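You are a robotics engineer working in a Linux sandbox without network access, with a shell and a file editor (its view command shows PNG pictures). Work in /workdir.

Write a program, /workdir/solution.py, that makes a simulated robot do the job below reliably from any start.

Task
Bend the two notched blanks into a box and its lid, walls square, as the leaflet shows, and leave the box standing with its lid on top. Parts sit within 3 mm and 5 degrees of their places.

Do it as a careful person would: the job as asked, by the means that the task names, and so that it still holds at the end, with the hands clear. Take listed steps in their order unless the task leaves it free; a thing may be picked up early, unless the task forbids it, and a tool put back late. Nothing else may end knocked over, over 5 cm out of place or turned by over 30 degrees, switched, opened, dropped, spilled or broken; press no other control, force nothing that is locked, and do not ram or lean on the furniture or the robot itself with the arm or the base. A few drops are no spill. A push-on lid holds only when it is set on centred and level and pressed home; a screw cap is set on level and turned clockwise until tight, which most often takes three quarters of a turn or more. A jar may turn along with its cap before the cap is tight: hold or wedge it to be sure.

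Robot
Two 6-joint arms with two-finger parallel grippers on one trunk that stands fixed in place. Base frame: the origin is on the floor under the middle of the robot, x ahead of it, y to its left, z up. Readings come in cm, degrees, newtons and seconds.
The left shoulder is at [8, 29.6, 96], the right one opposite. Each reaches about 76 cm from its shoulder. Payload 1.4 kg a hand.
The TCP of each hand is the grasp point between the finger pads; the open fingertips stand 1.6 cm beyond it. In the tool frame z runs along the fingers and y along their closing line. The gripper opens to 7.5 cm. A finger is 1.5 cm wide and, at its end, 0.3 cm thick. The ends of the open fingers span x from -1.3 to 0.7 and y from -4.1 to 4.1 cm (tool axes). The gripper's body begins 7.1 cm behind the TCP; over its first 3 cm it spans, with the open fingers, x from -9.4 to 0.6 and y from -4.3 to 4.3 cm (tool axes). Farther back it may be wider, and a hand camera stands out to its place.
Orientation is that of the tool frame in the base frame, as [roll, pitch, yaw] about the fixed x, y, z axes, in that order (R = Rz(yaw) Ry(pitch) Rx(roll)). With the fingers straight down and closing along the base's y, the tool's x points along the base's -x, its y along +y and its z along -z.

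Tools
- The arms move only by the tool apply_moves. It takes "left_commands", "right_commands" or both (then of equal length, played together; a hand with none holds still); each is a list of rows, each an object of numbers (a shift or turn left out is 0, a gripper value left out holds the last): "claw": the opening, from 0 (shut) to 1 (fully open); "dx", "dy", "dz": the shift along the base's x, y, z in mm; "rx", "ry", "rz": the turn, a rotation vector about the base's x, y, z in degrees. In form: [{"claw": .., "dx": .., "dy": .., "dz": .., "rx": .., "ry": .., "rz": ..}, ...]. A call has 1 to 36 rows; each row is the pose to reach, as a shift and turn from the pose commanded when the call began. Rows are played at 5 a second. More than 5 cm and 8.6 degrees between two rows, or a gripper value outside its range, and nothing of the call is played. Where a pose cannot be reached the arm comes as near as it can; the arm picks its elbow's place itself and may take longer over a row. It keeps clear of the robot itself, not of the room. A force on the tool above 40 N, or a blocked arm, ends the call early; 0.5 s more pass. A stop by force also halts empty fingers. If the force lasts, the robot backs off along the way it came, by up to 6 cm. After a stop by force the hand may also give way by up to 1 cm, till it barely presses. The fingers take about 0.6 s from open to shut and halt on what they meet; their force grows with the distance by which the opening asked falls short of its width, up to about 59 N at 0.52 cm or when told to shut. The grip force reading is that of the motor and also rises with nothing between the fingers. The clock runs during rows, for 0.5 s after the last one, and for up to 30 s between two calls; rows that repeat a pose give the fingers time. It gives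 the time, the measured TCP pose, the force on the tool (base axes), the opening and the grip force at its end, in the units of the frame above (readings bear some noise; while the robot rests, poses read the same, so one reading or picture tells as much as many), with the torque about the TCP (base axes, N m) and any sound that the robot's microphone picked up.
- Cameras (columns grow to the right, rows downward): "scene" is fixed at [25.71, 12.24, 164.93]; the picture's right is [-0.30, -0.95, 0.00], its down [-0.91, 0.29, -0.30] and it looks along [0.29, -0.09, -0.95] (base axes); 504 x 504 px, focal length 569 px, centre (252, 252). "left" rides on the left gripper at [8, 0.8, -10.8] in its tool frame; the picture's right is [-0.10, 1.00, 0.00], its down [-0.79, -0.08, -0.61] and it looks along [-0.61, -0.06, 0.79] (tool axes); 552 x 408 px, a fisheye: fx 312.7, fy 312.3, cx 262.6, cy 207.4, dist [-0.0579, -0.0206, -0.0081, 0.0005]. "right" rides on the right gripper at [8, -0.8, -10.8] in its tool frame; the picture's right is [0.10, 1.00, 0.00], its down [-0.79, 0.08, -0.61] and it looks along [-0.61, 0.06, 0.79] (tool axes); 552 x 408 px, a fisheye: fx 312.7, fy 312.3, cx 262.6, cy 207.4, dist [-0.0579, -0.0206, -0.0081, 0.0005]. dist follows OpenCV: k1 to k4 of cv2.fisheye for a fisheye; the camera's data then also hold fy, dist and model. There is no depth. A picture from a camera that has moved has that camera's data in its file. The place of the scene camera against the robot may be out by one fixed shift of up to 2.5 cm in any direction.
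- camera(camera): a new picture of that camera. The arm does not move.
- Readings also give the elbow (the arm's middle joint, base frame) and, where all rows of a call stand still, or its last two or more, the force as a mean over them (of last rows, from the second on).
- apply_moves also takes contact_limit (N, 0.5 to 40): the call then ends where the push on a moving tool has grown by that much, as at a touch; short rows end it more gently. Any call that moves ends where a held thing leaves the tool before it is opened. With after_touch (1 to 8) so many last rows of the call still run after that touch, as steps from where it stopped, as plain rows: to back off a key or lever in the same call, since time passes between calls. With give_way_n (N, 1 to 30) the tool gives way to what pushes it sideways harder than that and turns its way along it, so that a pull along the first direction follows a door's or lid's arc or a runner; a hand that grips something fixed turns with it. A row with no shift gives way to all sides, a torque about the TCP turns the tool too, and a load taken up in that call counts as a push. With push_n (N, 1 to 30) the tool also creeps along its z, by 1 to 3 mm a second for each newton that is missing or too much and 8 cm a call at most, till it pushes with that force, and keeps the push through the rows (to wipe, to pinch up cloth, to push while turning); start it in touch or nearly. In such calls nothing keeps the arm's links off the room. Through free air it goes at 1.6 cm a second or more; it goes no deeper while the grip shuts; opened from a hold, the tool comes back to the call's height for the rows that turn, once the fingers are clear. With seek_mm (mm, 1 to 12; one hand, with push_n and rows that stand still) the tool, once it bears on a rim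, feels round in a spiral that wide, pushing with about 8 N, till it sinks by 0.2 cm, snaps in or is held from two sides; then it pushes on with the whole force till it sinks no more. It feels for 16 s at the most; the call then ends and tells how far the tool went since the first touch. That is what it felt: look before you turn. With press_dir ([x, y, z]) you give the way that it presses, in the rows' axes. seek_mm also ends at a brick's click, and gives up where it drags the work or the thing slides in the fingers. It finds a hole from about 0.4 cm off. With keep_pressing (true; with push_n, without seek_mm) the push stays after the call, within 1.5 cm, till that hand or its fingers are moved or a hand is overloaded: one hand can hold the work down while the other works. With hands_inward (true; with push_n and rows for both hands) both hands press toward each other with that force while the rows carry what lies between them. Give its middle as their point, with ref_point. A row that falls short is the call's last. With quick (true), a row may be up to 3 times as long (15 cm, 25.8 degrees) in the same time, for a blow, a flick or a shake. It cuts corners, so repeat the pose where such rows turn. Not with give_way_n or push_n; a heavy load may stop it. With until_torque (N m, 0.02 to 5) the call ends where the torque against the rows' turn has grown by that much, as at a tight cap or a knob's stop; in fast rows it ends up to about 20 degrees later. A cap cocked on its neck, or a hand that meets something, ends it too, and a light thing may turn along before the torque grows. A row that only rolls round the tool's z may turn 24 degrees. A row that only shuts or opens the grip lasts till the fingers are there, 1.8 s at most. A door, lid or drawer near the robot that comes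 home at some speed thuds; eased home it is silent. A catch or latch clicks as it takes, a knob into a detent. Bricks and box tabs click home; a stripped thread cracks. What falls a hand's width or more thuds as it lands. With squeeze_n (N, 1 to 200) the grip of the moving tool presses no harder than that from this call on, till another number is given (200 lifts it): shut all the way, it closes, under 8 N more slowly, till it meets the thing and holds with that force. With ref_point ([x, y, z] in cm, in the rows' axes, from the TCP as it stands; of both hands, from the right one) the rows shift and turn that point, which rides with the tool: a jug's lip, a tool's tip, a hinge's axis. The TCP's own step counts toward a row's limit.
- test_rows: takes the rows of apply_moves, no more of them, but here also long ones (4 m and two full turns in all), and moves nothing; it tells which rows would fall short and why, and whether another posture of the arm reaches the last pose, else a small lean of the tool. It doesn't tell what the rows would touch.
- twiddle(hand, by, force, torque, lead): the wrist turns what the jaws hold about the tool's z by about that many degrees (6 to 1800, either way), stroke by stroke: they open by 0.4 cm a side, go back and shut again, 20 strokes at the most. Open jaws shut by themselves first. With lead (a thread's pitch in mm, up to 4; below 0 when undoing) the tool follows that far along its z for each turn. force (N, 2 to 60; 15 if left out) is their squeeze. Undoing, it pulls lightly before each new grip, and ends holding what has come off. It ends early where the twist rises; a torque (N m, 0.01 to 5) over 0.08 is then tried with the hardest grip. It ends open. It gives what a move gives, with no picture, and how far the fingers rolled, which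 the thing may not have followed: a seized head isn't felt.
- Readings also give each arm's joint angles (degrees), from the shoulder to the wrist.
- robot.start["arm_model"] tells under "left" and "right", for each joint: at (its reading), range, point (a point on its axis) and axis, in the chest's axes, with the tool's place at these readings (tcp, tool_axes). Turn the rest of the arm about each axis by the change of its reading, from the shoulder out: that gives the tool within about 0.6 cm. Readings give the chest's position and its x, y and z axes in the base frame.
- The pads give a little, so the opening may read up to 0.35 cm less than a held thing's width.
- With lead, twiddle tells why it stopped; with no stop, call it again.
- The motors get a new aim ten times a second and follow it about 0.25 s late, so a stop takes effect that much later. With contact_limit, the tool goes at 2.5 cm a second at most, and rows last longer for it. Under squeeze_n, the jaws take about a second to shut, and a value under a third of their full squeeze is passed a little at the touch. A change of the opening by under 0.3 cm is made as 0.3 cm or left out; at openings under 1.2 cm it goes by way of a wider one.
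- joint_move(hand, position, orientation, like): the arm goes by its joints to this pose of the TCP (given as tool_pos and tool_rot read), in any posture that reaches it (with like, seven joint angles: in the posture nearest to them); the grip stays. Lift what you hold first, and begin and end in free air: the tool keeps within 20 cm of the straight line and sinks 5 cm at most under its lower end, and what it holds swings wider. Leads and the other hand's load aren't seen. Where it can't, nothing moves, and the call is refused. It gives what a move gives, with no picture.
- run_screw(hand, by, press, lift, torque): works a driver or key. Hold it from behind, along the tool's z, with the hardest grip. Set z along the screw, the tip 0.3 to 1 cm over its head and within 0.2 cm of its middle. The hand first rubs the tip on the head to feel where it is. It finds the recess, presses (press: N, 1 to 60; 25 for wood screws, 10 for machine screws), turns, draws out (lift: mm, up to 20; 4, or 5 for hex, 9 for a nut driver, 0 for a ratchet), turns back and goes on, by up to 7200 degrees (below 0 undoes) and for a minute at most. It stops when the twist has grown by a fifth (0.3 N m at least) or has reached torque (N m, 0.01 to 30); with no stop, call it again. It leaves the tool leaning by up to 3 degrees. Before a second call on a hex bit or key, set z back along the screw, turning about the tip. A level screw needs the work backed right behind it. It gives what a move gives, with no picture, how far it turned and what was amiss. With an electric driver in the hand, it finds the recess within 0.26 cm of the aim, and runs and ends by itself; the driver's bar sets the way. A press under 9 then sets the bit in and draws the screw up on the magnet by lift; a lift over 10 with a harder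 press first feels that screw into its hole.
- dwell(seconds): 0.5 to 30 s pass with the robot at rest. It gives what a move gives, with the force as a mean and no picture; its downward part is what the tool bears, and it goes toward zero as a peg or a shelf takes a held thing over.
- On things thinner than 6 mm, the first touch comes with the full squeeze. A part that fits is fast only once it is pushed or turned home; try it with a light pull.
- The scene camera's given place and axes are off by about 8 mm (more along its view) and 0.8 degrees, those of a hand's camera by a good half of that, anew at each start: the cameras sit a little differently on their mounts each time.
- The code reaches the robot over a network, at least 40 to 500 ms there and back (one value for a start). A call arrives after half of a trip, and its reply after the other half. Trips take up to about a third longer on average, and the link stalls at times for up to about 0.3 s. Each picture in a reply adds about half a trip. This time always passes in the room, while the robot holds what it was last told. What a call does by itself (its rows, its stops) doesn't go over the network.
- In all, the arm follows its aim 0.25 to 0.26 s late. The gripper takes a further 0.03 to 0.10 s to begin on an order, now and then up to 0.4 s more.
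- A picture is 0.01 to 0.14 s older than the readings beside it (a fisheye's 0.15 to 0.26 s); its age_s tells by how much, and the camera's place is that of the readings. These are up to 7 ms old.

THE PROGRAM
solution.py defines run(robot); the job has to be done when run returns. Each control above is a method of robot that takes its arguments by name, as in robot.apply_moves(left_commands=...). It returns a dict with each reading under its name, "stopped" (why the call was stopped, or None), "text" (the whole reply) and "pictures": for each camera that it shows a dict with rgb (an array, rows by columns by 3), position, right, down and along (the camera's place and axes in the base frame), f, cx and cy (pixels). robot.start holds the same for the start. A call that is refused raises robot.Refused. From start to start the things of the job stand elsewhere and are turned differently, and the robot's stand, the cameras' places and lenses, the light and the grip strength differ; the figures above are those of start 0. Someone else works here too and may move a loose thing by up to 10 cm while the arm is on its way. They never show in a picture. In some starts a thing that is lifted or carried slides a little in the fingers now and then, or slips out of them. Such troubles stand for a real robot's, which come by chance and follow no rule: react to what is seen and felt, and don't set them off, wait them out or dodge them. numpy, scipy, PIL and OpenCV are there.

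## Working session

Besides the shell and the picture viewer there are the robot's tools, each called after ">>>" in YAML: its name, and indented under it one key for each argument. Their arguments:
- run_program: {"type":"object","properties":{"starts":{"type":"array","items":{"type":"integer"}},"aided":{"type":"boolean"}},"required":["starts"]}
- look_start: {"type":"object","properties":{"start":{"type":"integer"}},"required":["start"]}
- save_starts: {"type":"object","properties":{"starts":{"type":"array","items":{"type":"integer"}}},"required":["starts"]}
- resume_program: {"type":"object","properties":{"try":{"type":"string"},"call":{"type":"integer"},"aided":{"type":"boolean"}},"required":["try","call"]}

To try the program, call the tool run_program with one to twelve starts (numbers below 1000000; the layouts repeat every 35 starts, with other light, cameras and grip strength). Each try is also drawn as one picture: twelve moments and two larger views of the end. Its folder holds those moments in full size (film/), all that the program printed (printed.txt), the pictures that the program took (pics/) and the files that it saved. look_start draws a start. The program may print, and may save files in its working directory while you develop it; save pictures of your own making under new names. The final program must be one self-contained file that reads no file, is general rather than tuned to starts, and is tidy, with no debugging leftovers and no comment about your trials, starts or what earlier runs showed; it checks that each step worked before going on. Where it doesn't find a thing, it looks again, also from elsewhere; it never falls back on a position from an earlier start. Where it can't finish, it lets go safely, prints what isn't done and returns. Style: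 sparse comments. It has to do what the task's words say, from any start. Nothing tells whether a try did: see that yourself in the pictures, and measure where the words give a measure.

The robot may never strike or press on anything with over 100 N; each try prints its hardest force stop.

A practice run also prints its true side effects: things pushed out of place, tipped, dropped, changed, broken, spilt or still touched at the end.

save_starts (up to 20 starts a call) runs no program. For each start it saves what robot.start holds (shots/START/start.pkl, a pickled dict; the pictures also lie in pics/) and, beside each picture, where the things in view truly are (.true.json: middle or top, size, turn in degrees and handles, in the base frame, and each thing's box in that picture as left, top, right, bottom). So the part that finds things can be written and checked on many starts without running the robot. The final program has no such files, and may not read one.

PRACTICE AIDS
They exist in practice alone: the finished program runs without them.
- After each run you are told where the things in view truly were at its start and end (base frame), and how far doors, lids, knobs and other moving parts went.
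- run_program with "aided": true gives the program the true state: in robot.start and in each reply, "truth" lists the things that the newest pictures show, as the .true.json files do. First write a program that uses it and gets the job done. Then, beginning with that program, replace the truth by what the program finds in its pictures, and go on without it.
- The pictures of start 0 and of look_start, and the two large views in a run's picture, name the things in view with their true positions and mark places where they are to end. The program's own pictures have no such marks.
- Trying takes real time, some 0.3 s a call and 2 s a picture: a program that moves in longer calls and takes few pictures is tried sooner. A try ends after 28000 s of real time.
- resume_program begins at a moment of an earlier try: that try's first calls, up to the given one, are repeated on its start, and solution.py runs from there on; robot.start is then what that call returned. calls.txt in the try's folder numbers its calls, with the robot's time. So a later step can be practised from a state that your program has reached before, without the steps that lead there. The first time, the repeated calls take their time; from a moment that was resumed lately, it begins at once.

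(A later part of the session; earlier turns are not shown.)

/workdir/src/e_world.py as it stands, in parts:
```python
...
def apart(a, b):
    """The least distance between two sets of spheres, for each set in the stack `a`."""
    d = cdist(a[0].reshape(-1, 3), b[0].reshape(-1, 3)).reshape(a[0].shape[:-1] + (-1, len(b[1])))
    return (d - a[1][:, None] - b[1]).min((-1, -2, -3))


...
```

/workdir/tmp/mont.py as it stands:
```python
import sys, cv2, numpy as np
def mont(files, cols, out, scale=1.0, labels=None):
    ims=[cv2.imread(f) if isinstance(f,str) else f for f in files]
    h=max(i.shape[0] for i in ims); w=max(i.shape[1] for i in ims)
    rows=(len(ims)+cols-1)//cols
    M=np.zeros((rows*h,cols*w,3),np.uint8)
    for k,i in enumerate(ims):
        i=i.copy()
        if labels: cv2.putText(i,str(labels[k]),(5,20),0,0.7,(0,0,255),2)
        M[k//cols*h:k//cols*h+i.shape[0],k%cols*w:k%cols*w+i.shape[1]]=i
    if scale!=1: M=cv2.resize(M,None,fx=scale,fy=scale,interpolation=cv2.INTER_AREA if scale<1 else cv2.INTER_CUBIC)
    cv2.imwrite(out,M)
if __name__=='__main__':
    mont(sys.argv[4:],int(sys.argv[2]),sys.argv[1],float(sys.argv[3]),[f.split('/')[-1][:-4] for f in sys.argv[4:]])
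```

```bash
cd /workdir; cat src/f_task.py; cat dev/build.sh dev/devlog.py dev/tools.py
```

```text
# ---------------------------------------------------------------- planning

TIP_CORNERS = np.array([(x, y, 1.55) for x in (-0.35, 0.6) for y in (-0.2, 0.2)])


def random_turns(count, cone, seed=0):
    """Tool orientations that lean by up to `cone` from straight down."""
    rng = np.random.default_rng(seed)
    lean, way = cone * rng.random(count) ** 0.7, rng.uniform(0, 2 * np.pi, count)
    return (turn(lean * np.cos(way), lean * np.sin(way), 0) @ turn(z=rng.uniform(-170, 170, count)) @ DOWN)[:, :3, :3]


def touching(R, corner, point, normal):
    """The tool pose with this tip corner over the point and its lowest corner on the surface."""
    offsets = (TIP_CORNERS - corner[..., None, :]) @ np.swapaxes(R, -1, -2)
    rise = -(offsets * normal[..., None, :]).sum(-1).min(-1) + SHEET / 2
    return frame(point + rise[..., None] * normal - (R @ corner[..., None])[..., 0], R)


class Push:
    """Fingertip strokes that fold one flap, in the tray's frame; it holds one or many of them."""

    def __init__(self, tray, flap, R, follow, along):
        self.tray, self.flap, self.R, self.follow, self.along = tray, flap, R, follow, along
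        self.corner = TIP_CORNERS[(TIP_CORNERS @ np.swapaxes(self.turned(45), -1, -2) @ self.axes(45)[1]).argmin(-1)]
        shifts = []
        for angle in (2, 25, 50, 80):
            offsets = (TIP_CORNERS - self.corner[..., None, :]) @ np.swapaxes(self.turned(angle), -1, -2)
            lowest = (offsets @ self.axes(angle)[1]).argmin(-1)
            shifts.append(np.take_along_axis(offsets @ self.axes(angle)[0], lowest[..., None], -1)[..., 0])
        self.radius = 0.91 * tray.wall - 0.2 - np.max(shifts, 0)
        self.lever = self.radius + np.min(shifts, 0)

    def pick(self, k):
        return Push(self.tray, self.flap, self.R[k], self.follow[k], self.along[k])

    def axes(self, angle):
        return [v[self.flap] for v in self.tray.axes(np.full(4, angle))]

    def turned(self, angle):
        return rot(HINGE[self.flap] * (self.follow * angle)[..., None]) @ self.R

    def pose(self, angle):
        way, face = self.axes(angle)
        hinge = self.tray.reach[self.flap] * OUTWARD[self.flap] + self.along[..., None] * HINGE[self.flap]
        return self.tray.pose @ touching(self.turned(angle), self.corner, hinge + self.radius[..., None] * way, face)

    def normal(self, angle):
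        return self.tray.pose[:3, :3] @ self.axes(angle)[1]

    def progress(self, T):
        """The angle and radius at which a tool at T has its tip corner."""
        p = apply(inv(self.tray.pose) @ T, self.corner)
        out = p @ OUTWARD[self.flap] - self.tray.reach[self.flap]
        return np.degrees(np.arctan2(-p[2], out) + 0.05 / self.radius), np.hypot(p[2], out)


def strain(arm, q, force):
    """The cost of pushing with the joints at q, and the joints' aims for it."""
    lead = arm.yielding(q, force)
    room = np.minimum(q + lead - arm.limits[:, 0], arm.limits[:, 1] - q - lead).min(-1)
    return (norm(lead) / 16) ** 2 + 3 * lack(np.minimum(room, 200) - 2, 10), q + lead


def plan_pushes(world, arm, tray, flap, count=5000):
    rng = np.random.default_rng(1)
    push = Push(tray, flap, random_turns(count, 55), rng.choice([0, 0.2, 0.4], count),
                rng.uniform(-0.65, 0.65, count) * tray.span[flap])
    angles = (0, 45, 88)
    push = push.pick(np.min([arm.solve(push.pose(a))[1] for a in angles], 0) > 5)
    force, costs, bodies = tray.torque[flap] / push.lever * 100, [], []
    others = sheet_solids(tray, flap) + [block_solid(tray)]
    for a in angles:
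        q, room = arm.solve(push.pose(a))
        cost, aim = strain(arm, q, -force[:, None] * push.normal(a))
        spheres = P, radii = arm_spheres(arm, q, 0)
        fingers = P[:, 6:FINGERS.stop]
        height = (fingers - apply(push.pose(a), TIP_MIDDLE)[:, None]) @ push.normal(a)
        cost += 4 * lack(room - 3, 12) + 6 * lack(world.room(spheres, tray) - 0.3, 1.8)
        cost += 2 * lack(height.min(1) + 0.45, 0.3) + 2 * lack(distance(fingers, others).min(1), 0.4)
        costs.append(cost)
        bodies += [P, arm_spheres(arm, aim, 0)[0]]
    cost = np.max(costs, 0) + (force / 17) ** 2 + 0.3 * (push.along / tray.span[flap]) ** 2
    return [(cost[k], push.pick(k), (np.stack([P[k] for P in bodies]), radii)) for k in np.argsort(cost)[:120]]


def plan_holds(world, arm, tray, flap, count=4000):
    rng = np.random.default_rng(2)
    R = random_turns(count, 60, 3)
    inward = rng.uniform(0.4, 1, count) * (tray.reach[flap] - 0.65) if flap in (LEFT, RIGHT) else rng.uniform(-0.3, 0.8, count) * tray.reach[flap]
    point = -inward[:, None] * OUTWARD[flap] + rng.uniform(-0.75, 0.75, (count, 1)) * tray.span[flap] * HINGE[flap]
    T = touching(R, TIP_CORNERS[(TIP_CORNERS @ R[:, 2].T).argmin(0)], point, UP)
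    force = np.maximum(160 * tray.torque[flap] / (inward + tray.reach[flap]) + 5, 14)
    q, room = arm.solve(tray.pose @ T)
    ok = (room > 5) & (arm.solve(shift(z=3) @ tray.pose @ T)[1] > 3)
    T, q, room, force = T[ok], q[ok], room[ok], force[ok]
    cost, aim = strain(arm, q, -force[:, None] * UP)
    spheres = P, radii = arm_spheres(arm, q, 0)
    cost += (force / 22) ** 2 + 4 * lack(room - 3, 12) + 6 * lack(world.room(spheres, tray) - 0.3, 1.8)
    cost += 3 * lack(P[:, 6:FINGERS.stop, 2].min(1) - tray.pose[2, 3] - 0.1, 0.4)
    aimed = arm_spheres(arm, aim, 0)[0]
    return [(cost[k], (T[k], force[k]), (np.stack([P[k], aimed[k]]), radii)) for k in np.argsort(cost)[:400]]


def plan_bend(world, tray, flap):
    """Which hand pushes along which stroke, and where and how hard the other one holds."""
    best = (np.inf,)
    for arm in world.rig.arms:
        holds = plan_holds(world, world.rig.other(arm), tray, flap)
        if not holds:
            continue
        costs, bodies = np.array([h[0] for h in holds]), np.stack([h[2][0] for h in holds])
        for cost, push, spheres in plan_pushes(world, arm, tray, flap):
            some = np.flatnonzero(cost + costs < best[0])
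            if not len(some):
                break
            true, aimed = (apart((bodies[some, k], holds[0][2][1]), (spheres[0][k::2], spheres[1])) for k in (0, 1))
            total = cost + costs[some] + 5 * lack(true - 0.6, 2) + 2 * lack(aimed + 0.5, 2)
            k = total.argmin()
            if total[k] < best[0]:
                best = (total[k], arm, push) + holds[some[k]][1]
                why = (float(cost), float(costs[some[k]]), float(true[k]), float(aimed[k]))  # dev
    if best[0] > 40:
        raise Trouble(f"no clear way to bend a wall of the {tray.name}")
    note('plan', tray.name, flap, best[1].side, float(best[0]), why, 'dir', best[2].R[:, 2], 'x', best[2].R[:, 0], best[2].follow, 'u', best[2].along, 'r', best[2].radius, best[2].lever, 'hold', best[3][:3, 3], best[3][:3, 2], best[4])  # dev
    return best[1:]


# ---------------------------------------------------------------- the job

class Job:
    def __init__(self, robot):
        self.rig = Rig(robot)
        self.world = World(self.rig)
        self.left, self.right = self.rig.arms
        self.box, self.lid = self.world.trays

    def rest_pose(self, arm):
        return shift(30, arm.sign * 36, 95) @ turn(y=-12) @ DOWN

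    def travel(self, arm, T, gap=None):
        """Moves through free air to T, by the shortest of a few routes that keeps clear."""
        world, other = self.world, self.rig.other(arm)
        theirs, start, width = arm_spheres(other, other.joints, other.gap), arm.pose, max(arm.gap, gap or 0)
        if arm.solve(T)[1] < 0:
            raise Trouble(f"the {arm.side} hand cannot reach")

        def raised(T, height):
            back = unit(vec(*arm.points[0][:2], 0) - T[:3, 3] * vec(1, 1, 0))
            poses = [shift(*(UP * height + back * height * part)) @ T for part in (0.3, 0.7, 1.2)]
            return next((P for P in poses if arm.solve(P)[1] > 4), poses[0])

        def joints(stops):
            qs = [arm.solve(P)[0] for P in [start] + stops]
            return np.vstack([np.linspace(a, b, int(np.abs(b - a).max() / 4) + 3)[1:] for a, b in zip(qs, qs[1:])])

        rest, best = self.rest_pose(arm), None
        routes = [[T]] + [[raised(start, a), raised(T, b), T] for a, b in ((2, 2), (5, 2), (2, 5), (5, 5), (9, 9))]
        routes += [[raised(start, h), rest, raised(T, h), T] for h in (3, 7)]
        for k, stops in enumerate(routes):
            q = joints(stops)
            spheres = arm_spheres(arm, q, width)
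            free = np.minimum(world.room(spheres), apart(spheres, theirs))
            ends = np.minimum(free[0] + 0.3 * norm(spheres[0][:, 0] - spheres[0][0, 0]), free[-1] + 0.3 * norm(spheres[0][:, 0] - spheres[0][-1, 0]))
            cost = 0.1 * k + 10 * np.maximum(np.minimum(ends - 0.2, 2.2) - free, 0).max() + 100 * (min(arm.solve(P)[1] for P in stops) < 1)
            if best is None or cost < best[0]:
                best = (cost, q, k, free.min())
        if best[0] > 3: note('  travel', arm.side, float(best[0]), best[2], float(best[3]))  # dev
        q = best[1]
        aims = arm.aims(arm.chain(q)[0])
        done = self.rig.move({arm: aims}, gap=gap)
        if arm.adrift:
            arm.aim, arm.adrift = arm.reading, False
            done = self.rig.move({arm: aims[-1:]}) and done
        return done

    def calibrate(self):
        """Finds each hand camera's true place on its gripper from the fingers in its picture."""
        mounts = {arm: [] for arm in self.rig.arms}
        for x, y, z, lean in ((33, 28, 93, 10), (36, 24, 89, 10), (31, 20, 88, 20), (39, 30, 88, 0), (34, 33, 88, 15)):
            todo = [arm for arm in mounts if len(mounts[arm]) < 2]
            if not todo:
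                break
            self.rig.move({arm: [shift(x, arm.sign * y, z) @ turn(y=-lean) @ DOWN] for arm in todo}, step=3, gap=7.5)
            for arm in todo:
                view = self.world.picture(arm.side)
                arm.given_mount = inv(arm.reading) @ view.pose
                mount = find_mount(view, arm.given_mount, arm.gap)
                if mount is not None:
                    mounts[arm].append(between(arm.given_mount, mount))
        for arm, found in mounts.items():
            if not found:
                raise Trouble(f"the {arm.side} camera does not see its fingers")
            note('mount', *found)  # dev
            arm.mount = nudge(arm.given_mount, np.mean(found, 0))

    def find_blank(self, arm, view, tray):
        spread = np.diag(vec(3, 3, 4, 1, 1, 1.5, 0.1, 0.1, 0.1, 0.1) ** 2)
        fits = [(T, fit_tray(view, tray, T, spread)) for T in search_flat(view, tray, 76 + tray.block_height)]
        fits = [(nudge(T, f[0]), f[2], f[3]) for T, f in fits if f[2] > 0.8 and f[3] > 100]
        if not fits:
            return
        T = max(fits, key=lambda f: f[1] * f[2])[0]
        tray.pose = frame(T[:3, 3]) @ turn(z=(heading(T) + 90) % 180 - 90)
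        i = self.world.part(tray)
        self.world.spread[i, :] = self.world.spread[:, i] = 0
        self.world.loosen(tray, tilt=0.1, yaw=4, xy=2.5, z=2, flaps=0.1)
        self.world.pin_block(tray)
        if not self.world.observe(arm, view, tray):
            tray.pose = None

    def survey(self):
        world = self.world
        for x, y, z, yaw in ((35, 17, 93, 0), (38, 14, 90, 25), (33, 24, 95, 30), (40, 20, 95, -20)):
            self.rig.move({arm: [shift(x, 4 + arm.sign * y, z) @ turn(z=-arm.sign * yaw) @ turn(y=-12) @ DOWN] for arm in self.rig.arms}, step=3, gap=0)
            views = {arm: world.view(arm) for arm in self.rig.arms}
            for tray, arms in ((self.box, self.rig.arms), (self.lid, self.rig.arms[::-1])):
                for arm in arms:
                    if tray.pose is None:
                        self.find_blank(arm, views[arm], tray)
                    else:
                        world.observe(arm, views[arm], tray)
            for arm in self.rig.arms:
                if world.known and world.baulk is None:
                    views[arm].pose = arm.pose @ arm.mount
                    world.find_baulk(views[arm])
            if len(world.known) == 2 and world.baulk is not None and yaw:
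                return
        raise Trouble("the two blanks and the timber behind them were not found")

    def hover(self, arm, tray, pose_of):
        """Brings the hand to just above the pose that `pose_of` gives for the tray, and looks."""
        for _ in range(4):
            before = pose_of()
            self.travel(arm, shift(z=min(1.2 + 2 * self.world.doubt(arm, tray), 5)) @ before, gap=0)
            ahead = between(arm.pose, pose_of())[3:]
            if self.world.look(arm, tray) and norm(between(arm.pose, pose_of())[3:] - ahead) < 0.4:
                return
        raise Trouble(f"lost sight of the {tray.name}")

    def stroke(self, arm, push):
        """Folds the flap in steps, each with the force that the last one ended with."""
        tray, flap = push.tray, push.flap
        angle = goal = tray.angles[flap]
        force, needed = 70 * tray.torque[flap] / push.lever, []
        start = push.pose(angle)
        arm.slide(shift(*(0.4 * push.normal(angle))) @ start)
        arm.settle(shift(*(0.4 * push.normal(angle))) @ start)
        arm.go(np.stack([start] * 5), -np.linspace(0, force, 5)[:, None] * push.normal(angle))
        for _ in range(22):
            stops = np.linspace(goal, min(angle + 12, 97), 4)[1:]
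            goal = stops[-1]
            ok = arm.go(np.stack([push.pose(a) for a in stops]), -force * np.stack([push.normal(min(a, 90)) for a in stops]))
            T, pressing = arm.pressing()
            last, (angle, radius) = angle, push.progress(T)
            force = -pressing @ push.normal(min(angle, 90))
            other = self.rig.other(arm).pressing()  # dev
            note('   ', 'goal', float(goal), 'at', float(angle), 'r', float(radius), 'N', float(force), 'T', float(pressing @ tray.pose[:3, :3] @ push.axes(angle)[0]), '| hold', apply(inv(tray.pose) @ other[0], TIP_MIDDLE), other[1] @ tray.pose[:3, :3], '|', told(tray))  # dev
            if not ok or radius > tray.wall + 0.6:
                break
            if 15 < angle < 70 and angle > last + 4:
                needed.append(force)
            if force > 33 or (angle > 75 and force > 1.25 * np.median(needed or [force]) + 4):
                break
        angle = float(np.clip(angle, 0, 90))
        if needed:
            tray.torque[flap] = tray.torque[flap - 2] = np.median(needed) * push.lever / 100
        here, normal = push.pose(angle), push.normal(angle)
        arm.go(np.stack([here] * 3 + [shift(*(0.7 * normal)) @ here, shift(*(0.9 * normal + 1.5 * UP)) @ here]),
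               -force * vec(0.6, 0.3, 0, 0, 0)[:, None] * normal)
        tray.angles[flap] = angle

    def bend(self, tray, flap):
        world = self.world
        pusher, push, hold, weight = plan_bend(world, tray, flap)
        holder = self.rig.other(pusher)
        self.travel(pusher, self.rest_pose(pusher))
        self.hover(holder, tray, lambda: tray.pose @ hold)
        T = tray.pose @ hold
        holder.slide(shift(z=0.3) @ T)
        holder.settle(shift(z=0.3) @ T, 0.1)
        holder.go(np.stack([T] * 6), -np.linspace(0, weight, 6)[:, None] * UP)
        world.loosen(tray, yaw=0.5, xy=0.1)
        self.hover(pusher, tray, lambda: push.pose(tray.angles[flap]))
        note('  held', told(tray), between(tray.block, tray.pose))  # dev
        self.stroke(pusher, push)
        holder.go(np.stack([T] * 4 + [shift(z=0.7) @ T, shift(z=2) @ T]), -weight * vec(0.7, 0.4, 0.15, 0, 0, 0)[:, None] * UP)
        world.loosen(tray, yaw=1.5, xy=0.25, flaps=0.3 + 8 * (np.arange(4) == flap))
        world.look(pusher, tray)
        world.look(holder, tray)
        note('  bent', told(tray), between(tray.block, tray.pose))  # dev

    def run(self):
        self.calibrate()
        self.survey()
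        for tray in (self.box, self.lid):
            note(tray.name, tray.pose[:3, 3], heading(tray.pose))  # dev
            for flap in (LEFT, RIGHT, NEAR, FAR):
                self.bend(tray, flap)


def run(robot):
    Job(robot).run()
#!/bin/bash
# usage: build.sh [experiment.py]
cd /workdir
if [ -n "$1" ]; then cat src/[a-y]*.py dev/devlog.py $1 > solution.py; else cat src/*.py dev/devlog.py > solution.py; fi
cat >> solution.py <<'F'
_run = run
def run(robot): devrun(robot, _run)
F
python3 -m py_compile solution.py


# ---- development only
import pickle, traceback
np.set_printoptions(precision=2, suppress=True, linewidth=170)
LOG=[]; NOTES=[]
def note(*a):
    s=' '.join(f'{x:.2f}' if isinstance(x,float) else str(x) for x in a); NOTES.append(f'[{len(LOG)-1}] '+s)
def keep(**k): LOG[-1].setdefault('keep',[]).append(k)
def _strip(r): return {k:({c:{a:b for a,b in p.items() if a!='rgb'} for c,p in v.items()} if k=='pictures' else v) for k,v in r.items()}
class Proxy:
    def __init__(s,r): s._r=r; s.start=r.start; s.Refused=r.Refused; LOG.append(dict(name='start',kw={},r=_strip(r.start)))
    def __getattr__(s,n):
        def f(**kw):
            r=getattr(s._r,n)(**kw); LOG.append(dict(name=n,kw=kw,r=_strip(r)))
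            if r.get('stopped'): note('STOPPED',r['stopped'][:150])
            for k in r:
                if 'out of reach' in k or 'sound' in k or 'hear' in k: note('!!',k,r[k])
            return r
        return f
def truth(name):
    for t in LOG[-1]['r'].get('truth',[]):
        if t['name']==name: return t
def flaps(w):
    return [ (truth(f'{a} {w} flap') or {}).get('now') for a in('first long','second long','first end','second end')]
def devrun(robot,f):
    try: f(Proxy(robot))
    except Exception: NOTES.append(traceback.format_exc()); print(traceback.format_exc()[-600:])
    pickle.dump(LOG,open('log.pkl','wb')); open('notes.txt','w').write('\n'.join(NOTES)+'\n')
def told(tray):
    for e in LOG[::-1]:
        if 'truth' in e['r']: break
    T={t['name']:t for t in e['r'].get('truth',[])}
    if not T: return ''
    w=tray.name; b=T.get('wide box blank' if w=='box' else 'narrow lid blank',{}); k=T.get(w+' forming block',{})
    return ' '.join(str(v) for v in([T.get(f'{a} {w} flap',{}).get('now') for a in('first end','second long','second end','first long')],b.get('centre'),b.get('yaw'),b.get('tilt'),k.get('centre'))).replace(',','').replace('None','-')
import sys, glob, pickle, os
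sys.path[:0]=['/workdir/tmp','/workdir/dev']
from mont import mont
for f in sorted(glob.glob('/workdir/src/*.py')): exec(compile(open(f).read(),f,'exec'))
np.set_printoptions(precision=2, suppress=True, linewidth=170)
def note(*a): print(*a)
def keep(**k): pass
def load(run):
    d=glob.glob(f'/workdir/runs/{run}')[-1]
    L=pickle.load(open(d+'/log.pkl','rb')); st={}; files=sorted(glob.glob(d+'/pics/*.png')); k=0; byc={}
    for f in files: byc.setdefault(f.split('_')[-1][:-4],[]).append(f)
    for e in L:
        st={**st,**e['r']}; e['state']=st
        for c,p in e['r'].get('pictures',{}).items(): p['file']=byc[c].pop(0)
    return L
def pic(e,c=None):
    p=e['r']['pictures']; p=p[c] if c else list(p.values())[0]
    if 'rgb' not in p: p['rgb']=cv2.imread(p['file'])[...,::-1].copy()
    return p
def toolpose(st,h): return frame(st[h+'_tool_pos'],Rotation.from_euler('xyz',st[h+'_tool_rot'],degrees=True).as_matrix())
def bgr(p,g=.75): return (255*(p['rgb'][...,::-1]/255.)**g).astype('u1').copy()
def draw(im,view,tray,T,angles,others=(),col=(0,0,255),k=1):
    for u in visible_edges(view,tray,T,angles,others)[2]: cv2.circle(im,tuple(np.round((u+.5)*k-.5).astype(int)),0 if k<2 else 1,col,-1)
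BOX=lambda:Tray('box',14,5.4,3.6,4.4); LID=lambda:Tray('lid',14.4,5.8,2.2,3.0)
```

```bash
cd /workdir; sed -i 's/return (d - a\[1\]\[:, None\] - b\[1\])/return (d - a[1][:, None, None] - b[1])/' src/e_world.py; grep -n "a\[1\]" src/e_world.py; dev/build.sh; ls runs
```

```text
34:    return (d - a[1][:, None, None] - b[1]).min((-1, -2, -3))
002_start1
003_start0
005_start14
005_start18
006_start14
007_start0
007_start1
007_start2
007_start3
007_start5
007_start9
008_start14
009_start14
010_start14
011_start1
011_start2
011_start3
011_start36
011_start8
011_start9
012_start14
```

>>> run_program:
  starts: [14]
  aided: true

```text
start 14: the program ran to its end; ended at 160 s after 86 calls; force stops 0; side effects: none; picture: runs/013_start14/film.png
truly, at the start (base frame, cm): wide box blank middle [47.8, 14.6, 80.4], turned -32.0 degrees; narrow lid blank middle [45.9, -8.8, 79.0], turned 33.0 degrees; second end box flap middle [40.4, 19.3, 80.4], turned to 0.0 degrees (shut 0.0, open 90.0); first long box flap middle [45.5, 10.8, 80.4], turned to 0.0 degrees (shut 0.0, open 90.0); square steel offcut middle [41.6, -49.7, 76.2], turned 174.0 degrees; square steel offcut middle [41.3, -52.2, 76.1], turned 104.0 degrees; box forming block middle [47.8, 14.6, 78.2], turned -32.0 degrees; second long box flap middle [50.2, 18.4, 80.4], turned to 0.0 degrees (shut 0.0, open 90.0); square steel offcut middle [41.5, -55.4, 76.3], turned 118.0 degrees; square steel offcut middle [44.7, -51.1, 76.2], turned 148.0 degrees; square steel offcut middle [47.9, -49.0, 76.3], turned 160.0 degrees; square steel offcut middle [40.5, -59.7, 76.1], turned 143.0 degrees; square steel offcut middle [46.5, -53.5, 76.0], turned 111.0 degrees; square steel offcut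 middle [44.8, -59.1, 76.3], turned 154.0 degrees; square steel offcut middle [49.7, -50.8, 76.2], turned 137.0 degrees; first end box flap middle [55.3, 9.9, 80.4], turned to 0.0 degrees (shut 0.0, open 90.0)
truly, at the end (base frame, cm): wide box blank middle [48.8, 15.5, 80.4], turned -22.0 degrees; narrow lid blank middle [45.9, -8.8, 79.0], turned 33.0 degrees; box forming block middle [48.8, 15.5, 78.2], turned -22.0 degrees; second long box flap middle [49.8, 18.0, 78.7], turned to 90.3 degrees (shut 0.0, open 90.0); first long box flap middle [47.6, 12.5, 78.7], turned to 72.0 degrees (shut 0.0, open 90.0); second end box flap middle [40.7, 18.8, 80.4], turned to 0.0 degrees (shut 0.0, open 90.0); first end box flap middle [57.0, 12.3, 80.4], turned to 0.0 degrees (shut 0.0, open 90.0); first end lid flap middle [52.9, -4.3, 79.0], turned to 0.0 degrees (shut 0.0, open 90.0); second long lid flap middle [43.7, -5.5, 79.0], turned to 0.0 degrees (shut 0.0, open 90.0); lid forming block middle [45.9, -8.8, 77.5], turned 33.0 degrees; square steel offcut middle [41.6, -49.7, 76.2], turned 174.0 degrees; square steel offcut middle [41.3, -52.2, 76.1], turned 104.0 degrees; tin box leaflet middle [73.8, 5.2, 99.0], turned -88.0 degrees; square steel offcut middle [44.7, -51.1, 76.2], turned 148.0 degrees; first long lid flap middle [48.1, -12.2, 79.0], turned to 0.0 degrees (shut 0.0, open 90.0); second end lid flap middle [38.9, -13.4, 79.0], turned to 0.0 degrees (shut 0.0, open 90.0)
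truly, parts that move: second end box flap turns from 0 (shut) to 90 (open) degrees: 0 at the start, 0 to 0 on the way, 0 at the end; first long box flap turns from 0 (shut) to 90 (open) degrees: 0 at the start, 0 to 72 on the way, 72 at the end; second long box flap turns from 0 (shut) to 90 (open) degrees: 0 at the start, 0 to 90.3 on the way, 90.3 at the end; first end box flap turns from 0 (shut) to 90 (open) degrees: 0 at the start, 0 to 0 on the way, 0 at the end; second end lid flap turns from 0 (shut) to 90 (open) degrees: 0 at the start, 0 to 0 on the way, 0 at the end; first long lid flap turns from 0 (shut) to 90 (open) degrees: 0 at the start, 0 to 0 on the way, 0 at the end; second long lid flap turns from 0 (shut) to 90 (open) degrees: 0 at the start, 0 to 0 on the way, 0 at the end; first end lid flap turns from 0 (shut) to 90 (open) degrees: 0 at the start, 0 to 0 on the way, 0 at the end
Traceback (most recent call last):
  File "solution.py", line 1080, in devrun
    try: f(Proxy(robot))
         ~^^^^^^^^^^^^^^
  File "solution.py", line 1053, in run
    Job(robot).run()
    ~~~~~~~~~~~~~~^^
  File "solution.py", line 1049, in run
    self.bend(tray, flap)
    ~~~~~~~~~^^^^^^^^^^^^
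  File "solution.py", line 1028, in bend
    self.hover(holder, tray, lambda: tray.pose @ hold)
    ~~~~~~~~~~^^^^^^^^^^^^^^^^^^^^^^^^^^^^^^^^^^^^^^^^
  File "solution.py", line 989, in hover
    raise Trouble(f"lost sight of the {tray.name}")
<run_path>.Trouble: lost sight of the box
```

```bash
cd /workdir; cat runs/013_start14/notes.txt | cut -c1-260
```

```text
[6] mount [-0.39  0.38  0.23  0.68 -0.38  0.85] [-0.41  0.35  0.23  0.65 -0.35  0.85]
[6] mount [-0.01  0.09 -0.07  0.18  0.32  0.2 ] [-0.04  0.06 -0.03  0.26  0.34  0.22]
[9]   see l box 1.00 235 chi 2.33 x [ 2.69  1.   -0.05  0.   -0.   -0.  ] [-0.    0.   -0.01  0.  ] sd [0.1 0.1 0.1 0.1]
[9]   see r box 0.99 267 chi 0.73 x [ 0.    0.83  1.04 -1.16  0.78 -0.44] [-0.    0.   -0.    0.01] sd [0.1 0.1 0.1 0.1]
[9]   see r lid 1.00 193 chi 2.40 x [-0.3   0.31 -1.01  0.76 -0.5   0.31] [-0.  0. -0.  0.] sd [0.1 0.1 0.1 0.1]
[9]   see l lid 1.00 228 chi 1.82 x [-0.23 -0.01 -0.19 -0.07 -0.01  0.15] [-0.    0.01 -0.   -0.  ] sd [0.1 0.1 0.1 0.1]
[9] baulk 0.72 64.00 2.00
[12]   see l box 1.00 219 chi 1.11 x [ 0.11  0.14 -0.1  -0.03 -0.12 -0.01] [-0.   -0.01 -0.01  0.02] sd [0.1 0.1 0.1 0.1]
[12]   see r box 0.97 263 chi 1.89 x [-0.01 -0.14  0.04 -0.13  0.2   0.06] [-0.   -0.01 -0.01  0.02] sd [0.1 0.1 0.1 0.1]
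[12]   see r lid 0.97 185 chi 1.17 x [-0.1   0.16  0.08  0.04  0.    0.04] [-0.01  0.01 -0.01  0.  ] sd [0.1 0.1 0.1 0.1]
[12]   see l lid 0.96 218 chi 3.73 x [-0.21 -0.01 -0.28 -0.13  0.    0.11] [-0.01  0.01 -0.01 -0.  ] sd [0.1 0.1 0.1 0.1]
[12] box [48.27 14.33 80.67] -32.19
[12] plan box 1 left 2.53 (1.2065145944262134, 1.3281604382714178, 2.6509206963320557, 5.680336292790388) dir [ 0.3  -0.01 -0.95] x [-0.06 -1.   -0.01] 0.20 u -1.59 r 3.08 3.08 hold [ 4.78 -2.45  1.61] [-0.01  0.58 -0.82] 19.34
[15]   see r box 1.00 197 chi 2.49 x [ 0.29 -0.43 -0.26  0.2   0.16  0.19] [-0.   -0.02 -0.01  0.04] sd [0.1 0.1 0.1 0.1]
[22]   see l box 0.89 125 chi 3.55 x [ 0.14 -0.69 -0.16  0.18 -0.14 -0.15] [ 0.   -0.03  0.01  0.04] sd [0.1 0.1 0.1 0.1]
[22]   held [0.0 0.0 0.0 0.0] [47.8 14.6 80.4] -32.0 180 - [ 0.    0.   -0.15  0.04 -0.04  0.  ]
[26]     goal 11.97 at 6.83 r 3.00 N 13.51 T -1.08 | hold [ 4.67 -1.62  0.02] [  0.07  -1.48 -18.02] | [0.0 4.1 0.0 0.0] [47.8 14.5 80.4] -32.0 180 -
[27]     goal 18.83 at 23.93 r 3.01 N 11.46 T 1.11 | hold [ 4.67 -1.62  0.02] [  0.07  -1.48 -18.02] | [0.0 19.5 0.0 0.0] [47.8 14.5 80.4] -32.0 180 -
[28]     goal 35.93 at 35.53 r 2.98 N 12.74 T 0.46 | hold [ 4.67 -1.62  0.03] [  0.06  -1.42 -18.1 ] | [0.0 31.3 0.0 0.0] [47.8 14.5 80.4] -32.0 180 -
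[29]     goal 47.53 at 46.94 r 3.05 N 13.83 T 0.47 | hold [ 4.66 -1.63  0.03] [  0.06  -1.43 -18.11] | [0.0 43.2 0.0 0.0] [47.8 14.5 80.4] -32.0 180 -
[30]     goal 58.94 at 57.61 r 3.11 N 14.60 T -0.00 | hold [ 4.66 -1.63  0.03] [  0.06  -1.43 -18.11] | [0.0 54.6 0.0 0.0] [47.8 14.5 80.4] -32.0 180 -
[31]     goal 69.61 at 66.25 r 3.08 N 15.17 T -0.74 | hold [ 4.61 -1.65  0.04] [  0.11  -1.29 -18.41] | [0.0 64.0 0.0 0.0] [47.8 14.5 80.4] -32.0 180 -
[32]     goal 78.25 at 74.74 r 3.17 N 15.59 T -1.44 | hold [ 4.58 -1.64  0.04] [  0.17  -1.42 -18.25] | [0.0 73.2 0.0 0.0] [47.8 14.5 80.4] -32.0 180 -
[33]     goal 86.74 at 82.42 r 3.20 N 15.41 T -2.83 | hold [ 4.54 -1.71  0.01] [  0.21  -1.25 -18.44] | [0.0 80.4 0.0 0.0] [47.8 14.5 80.4] -32.0 180 -
[34]     goal 94.42 at 87.80 r 3.26 N 16.06 T -1.92 | hold [ 4.51 -1.77  0.01] [  0.19  -1.04 -18.75] | [0.0 85.8 0.0 0.0] [47.8 14.5 80.4] -32.0 180 -
[35]     goal 97.00 at 90.89 r 3.43 N 16.15 T -2.17 | hold [ 4.51 -1.77  0.01] [  0.19  -1.04 -18.75] | [0.0 89.6 0.0 0.0] [47.8 14.5 80.4] -32.0 180 -
[36]     goal 97.00 at 90.42 r 3.42 N 16.51 T -1.91 | hold [ 4.5  -1.77  0.01] [  0.2   -1.05 -18.75] | [0.0 89.7 0.0 0.0] [47.8 14.5 80.4] -32.0 180 -
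[37]     goal 97.00 at 91.19 r 3.51 N 16.80 T -1.92 | hold [ 4.5  -1.77  0.01] [  0.23  -1.   -18.63] | [0.0 89.8 0.0 0.0] [47.8 14.5 80.4] -32.0 180 -
[38]     goal 97.00 at 91.51 r 3.50 N 17.02 T -1.95 | hold [ 4.5  -1.77 -0.01] [  0.24  -1.05 -18.55] | [0.0 89.9 0.0 0.0] [47.8 14.5 80.4] -32.0 180 -
[39]     goal 97.00 at 91.76 r 3.45 N 17.09 T -1.82 | hold [ 4.51 -1.8  -0.01] [  0.2   -0.96 -18.72] | [0.0 90.0 0.0 0.0] [47.8 14.4 80.4] -32.0 180 -
[40]     goal 97.00 at 92.22 r 3.53 N 16.88 T -2.41 | hold [ 4.51 -1.8  -0.01] [  0.2   -0.96 -18.72] | [0.0 90.0 0.0 0.0] [47.8 14.4 80.4] -32.0 180 -
[41]     goal 97.00 at 91.93 r 3.51 N 16.90 T -2.11 | hold [ 4.51 -1.8  -0.01] [  0.2   -0.96 -18.72] | [0.0 90.1 0.0 0.0] [47.8 14.4 80.4] -32.0 180 -
[42]     goal 97.00 at 92.07 r 3.51 N 16.84 T -2.17 | hold [ 4.49 -1.81 -0.01] [  0.21  -0.89 -18.76] | [0.0 90.1 0.0 0.0] [47.8 14.4 80.4] -32.0 180 -
[43]     goal 97.00 at 92.16 r 3.51 N 16.81 T -1.98 | hold [ 4.49 -1.81 -0.01] [  0.21  -0.89 -18.76] | [0.0 90.2 0.0 0.0] [47.8 14.4 80.4] -32.0 180 -
[44]     goal 97.00 at 92.66 r 3.55 N 16.39 T -2.50 | hold [ 4.5  -1.82 -0.01] [  0.18  -0.84 -18.85] | [0.0 90.2 0.0 0.0] [47.8 14.4 80.4] -32.0 180 -
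[45]     goal 97.00 at 92.25 r 3.50 N 16.32 T -1.84 | hold [ 4.49 -1.82 -0.01] [  0.19  -0.85 -18.85] | [0.0 90.3 0.0 0.0] [47.8 14.4 80.4] -32.0 180 -
[46]     goal 97.00 at 92.41 r 3.50 N 16.25 T -1.80 | hold [ 4.49 -1.82 -0.01] [  0.19  -0.85 -18.85] | [0.0 90.3 0.0 0.0] [47.8 14.4 80.4] -32.0 180 -
[47]     goal 97.00 at 92.62 r 3.35 N 16.22 T -1.33 | hold [ 4.49 -1.82 -0.01] [  0.22  -0.76 -18.89] | [0.0 90.3 0.0 0.0] [47.8 14.4 80.4] -32.0 180 -
[50]   see l box 0.86 102 chi 1.23 x [-0.35 -0.3   0.24  0.02  0.04  0.06] [-0.04 90.   -0.02  0.02] sd [0.3  8.3  0.31 0.31]
[51]   see r box 1.00 151 chi 3.75 x [ 0.05 -0.02 -0.04  0.01 -0.16  0.07] [-0.2  90.   -0.14  0.1 ] sd [0.27 8.3  0.29 0.27]
[51]   bent [0.0 90.3 0.0 0.0] [47.8 14.5 80.4] -32.0 180 - [ 0.   -0.    0.08  0.07 -0.18  0.  ]
[51] plan box 3 right 2.37 (1.5141172776310838, 0.8584061224204922, 3.1230359913675394, 3.9740738984524406) dir [ 0.21  0.28 -0.94] x [-0.98  0.05 -0.21] 0.40 u -0.10 r 2.68 2.68 hold [-3.57  2.31  1.68] [ 0.29 -0.1  -0.95] 19.35
[54]   see l box 0.91 175 chi 2.34 x [ 0.15  0.43 -0.19 -0.12 -0.07 -0.06] [-0.29 90.   -0.07  0.11] sd [0.26 8.3  0.28 0.26]
[60]   see r box 0.95 148 chi 1.44 x [-0.08  0.3  -0.06  0.1   0.06 -0.09] [-0.28 90.   -0.05  0.15] sd [0.25 8.3  0.28 0.26]
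[60]   held [0.0 90.3 0.0 0.0] [47.8 14.5 80.4] -32.0 180 [47.8 14.5 78.2] [ 0.   -0.    0.04  0.12 -0.14  0.  ]
[66]     goal 12.15 at 9.33 r 2.64 N 11.77 T -0.71 | hold [-3.18  2.01  0.04] [ -0.52   0.39 -17.64] | [0.0 90.3 0.0 9.2] [47.8 14.5 80.4] -32.0 180 [47.8 14.5 78.2]
[67]     goal 21.33 at 20.41 r 2.67 N 11.89 T -0.16 | hold [-3.19  2.02  0.04] [ -0.5    0.36 -17.72] | [0.0 90.3 0.0 19.0] [47.8 14.5 80.4] -32.0 180 [47.8 14.5 78.2]
[68]     goal 32.41 at 32.69 r 2.73 N 12.08 T -0.08 | hold [-3.18  2.02  0.04] [ -0.5    0.35 -17.71] | [0.0 90.3 0.0 30.3] [47.8 14.5 80.4] -32.0 180 [47.8 14.5 78.2]
[69]     goal 44.69 at 43.27 r 2.79 N 13.66 T -0.24 | hold [-3.17  2.05  0.02] [ -0.61   0.35 -17.49] | [0.0 90.3 0.0 39.8] [47.8 14.5 80.4] -32.0 180 [47.8 14.5 78.2]
[70]     goal 55.27 at 53.60 r 2.86 N 15.34 T -0.37 | hold [-3.16  2.08  0.02] [ -0.57   0.28 -17.62] | [0.0 90.3 0.0 50.1] [47.8 14.5 80.4] -32.0 180 [47.8 14.5 78.2]
[71]     goal 65.60 at 61.44 r 3.02 N 18.63 T -0.82 | hold [-3.15  2.07  0.02] [ -0.59   0.32 -17.55] | [0.0 90.3 0.0 59.2] [47.8 14.5 80.4] -32.0 180 [47.8 14.5 78.2]
[72]     goal 73.44 at 70.63 r 2.68 N 23.21 T 0.51 | hold [-3.16  2.08  0.02] [ -0.57   0.28 -17.62] | [0.0 90.3 0.0 70.6] [47.8 14.5 80.4] -32.0 180 [47.8 14.5 78.2]
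[73]     goal 82.63 at -128.94 r 6.89 N 0.95 T 0.01 | hold [-3.25  2.7  -0.06] [ -0.15  -0.96 -17.9 ] | [0.0 90.3 0.0 72.0] [48.9 15.6 80.4] -22.0 180 [48.8 15.5 78.2]
[76]   see r box 0.31 50 chi 7.50 x [-0.05 -0.08  2.53  0.44  0.13  0.03] [-0.42 89.99  0.    3.69] sd [0.37 8.31 0.41 4.65]
[77]   see l box 0.15 28 chi 5.47 x [ 0.02 -0.13  2.12  0.32 -0.06  0.05] [-0.43 90.   -0.04  6.78] sd [0.38 8.31 0.41 3.47]
[77]   bent [0.0 90.3 0.0 72.0] [48.8 15.5 80.4] -22.0 180 [48.8 15.5 78.2] [ 0.   -0.    0.04  0.12 -0.14  0.  ]
[77] plan box 2 right 0.62 (0.18029264956011137, 0.4160954285724192, 2.470060978438019, 2.448774798890105) dir [ 0.05  0.54 -0.84] x [ 0.69 -0.62 -0.37] 0.40 u 0.13 r 3.08 2.74 hold [-0.6   1.61  1.68] [ 0.1  -0.17 -0.98] 14.00
[80]   see l box 0.22 67 chi 6.70 x [-0.06 -0.47 -0.4  -0.17  0.19  0.31] [-0.34 84.48 -0.07  3.65] sd [0.38 0.81 0.4  1.06]
[82]   see l box 0.22 68 chi 8.28 x [-0.1  -0.66 -0.13 -0.13  0.26  0.32] [-0.34 84.5  -0.1   2.78] sd [0.38 0.79 0.4  1.07]
[84]   see l box 0.20 62 chi 5.62 x [-0.13 -0.4  -0.78 -0.07  0.09  0.28] [-0.36 82.55 -0.06  4.12] sd [0.38 0.77 0.39 1.03]
[86]   see l box 0.20 62 chi 4.18 x [-0.31 -0.39 -0.8  -0.06 -0.02  0.21] [-0.36 84.   -0.05  3.95] sd [0.37 0.9  0.39 1.02]
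Traceback (most recent call last):
  File "solution.py", line 1080, in devrun
    try: f(Proxy(robot))
         ~^^^^^^^^^^^^^^
  File "solution.py", line 1053, in run
    Job(robot).run()
    ~~~~~~~~~~~~~~^^
  File "solution.py", line 1049, in run
    self.bend(tray, flap)
    ~~~~~~~~~^^^^^^^^^^^^
  File "solution.py", line 1028, in bend
    self.hover(holder, tray, lambda: tray.pose @ hold)
    ~~~~~~~~~~^^^^^^^^^^^^^^^^^^^^^^^^^^^^^^^^^^^^^^^^
  File "solution.py", line 989, in hover
    raise Trouble(f"lost sight of the {tray.name}")
<run_path>.Trouble: lost sight of the box
```

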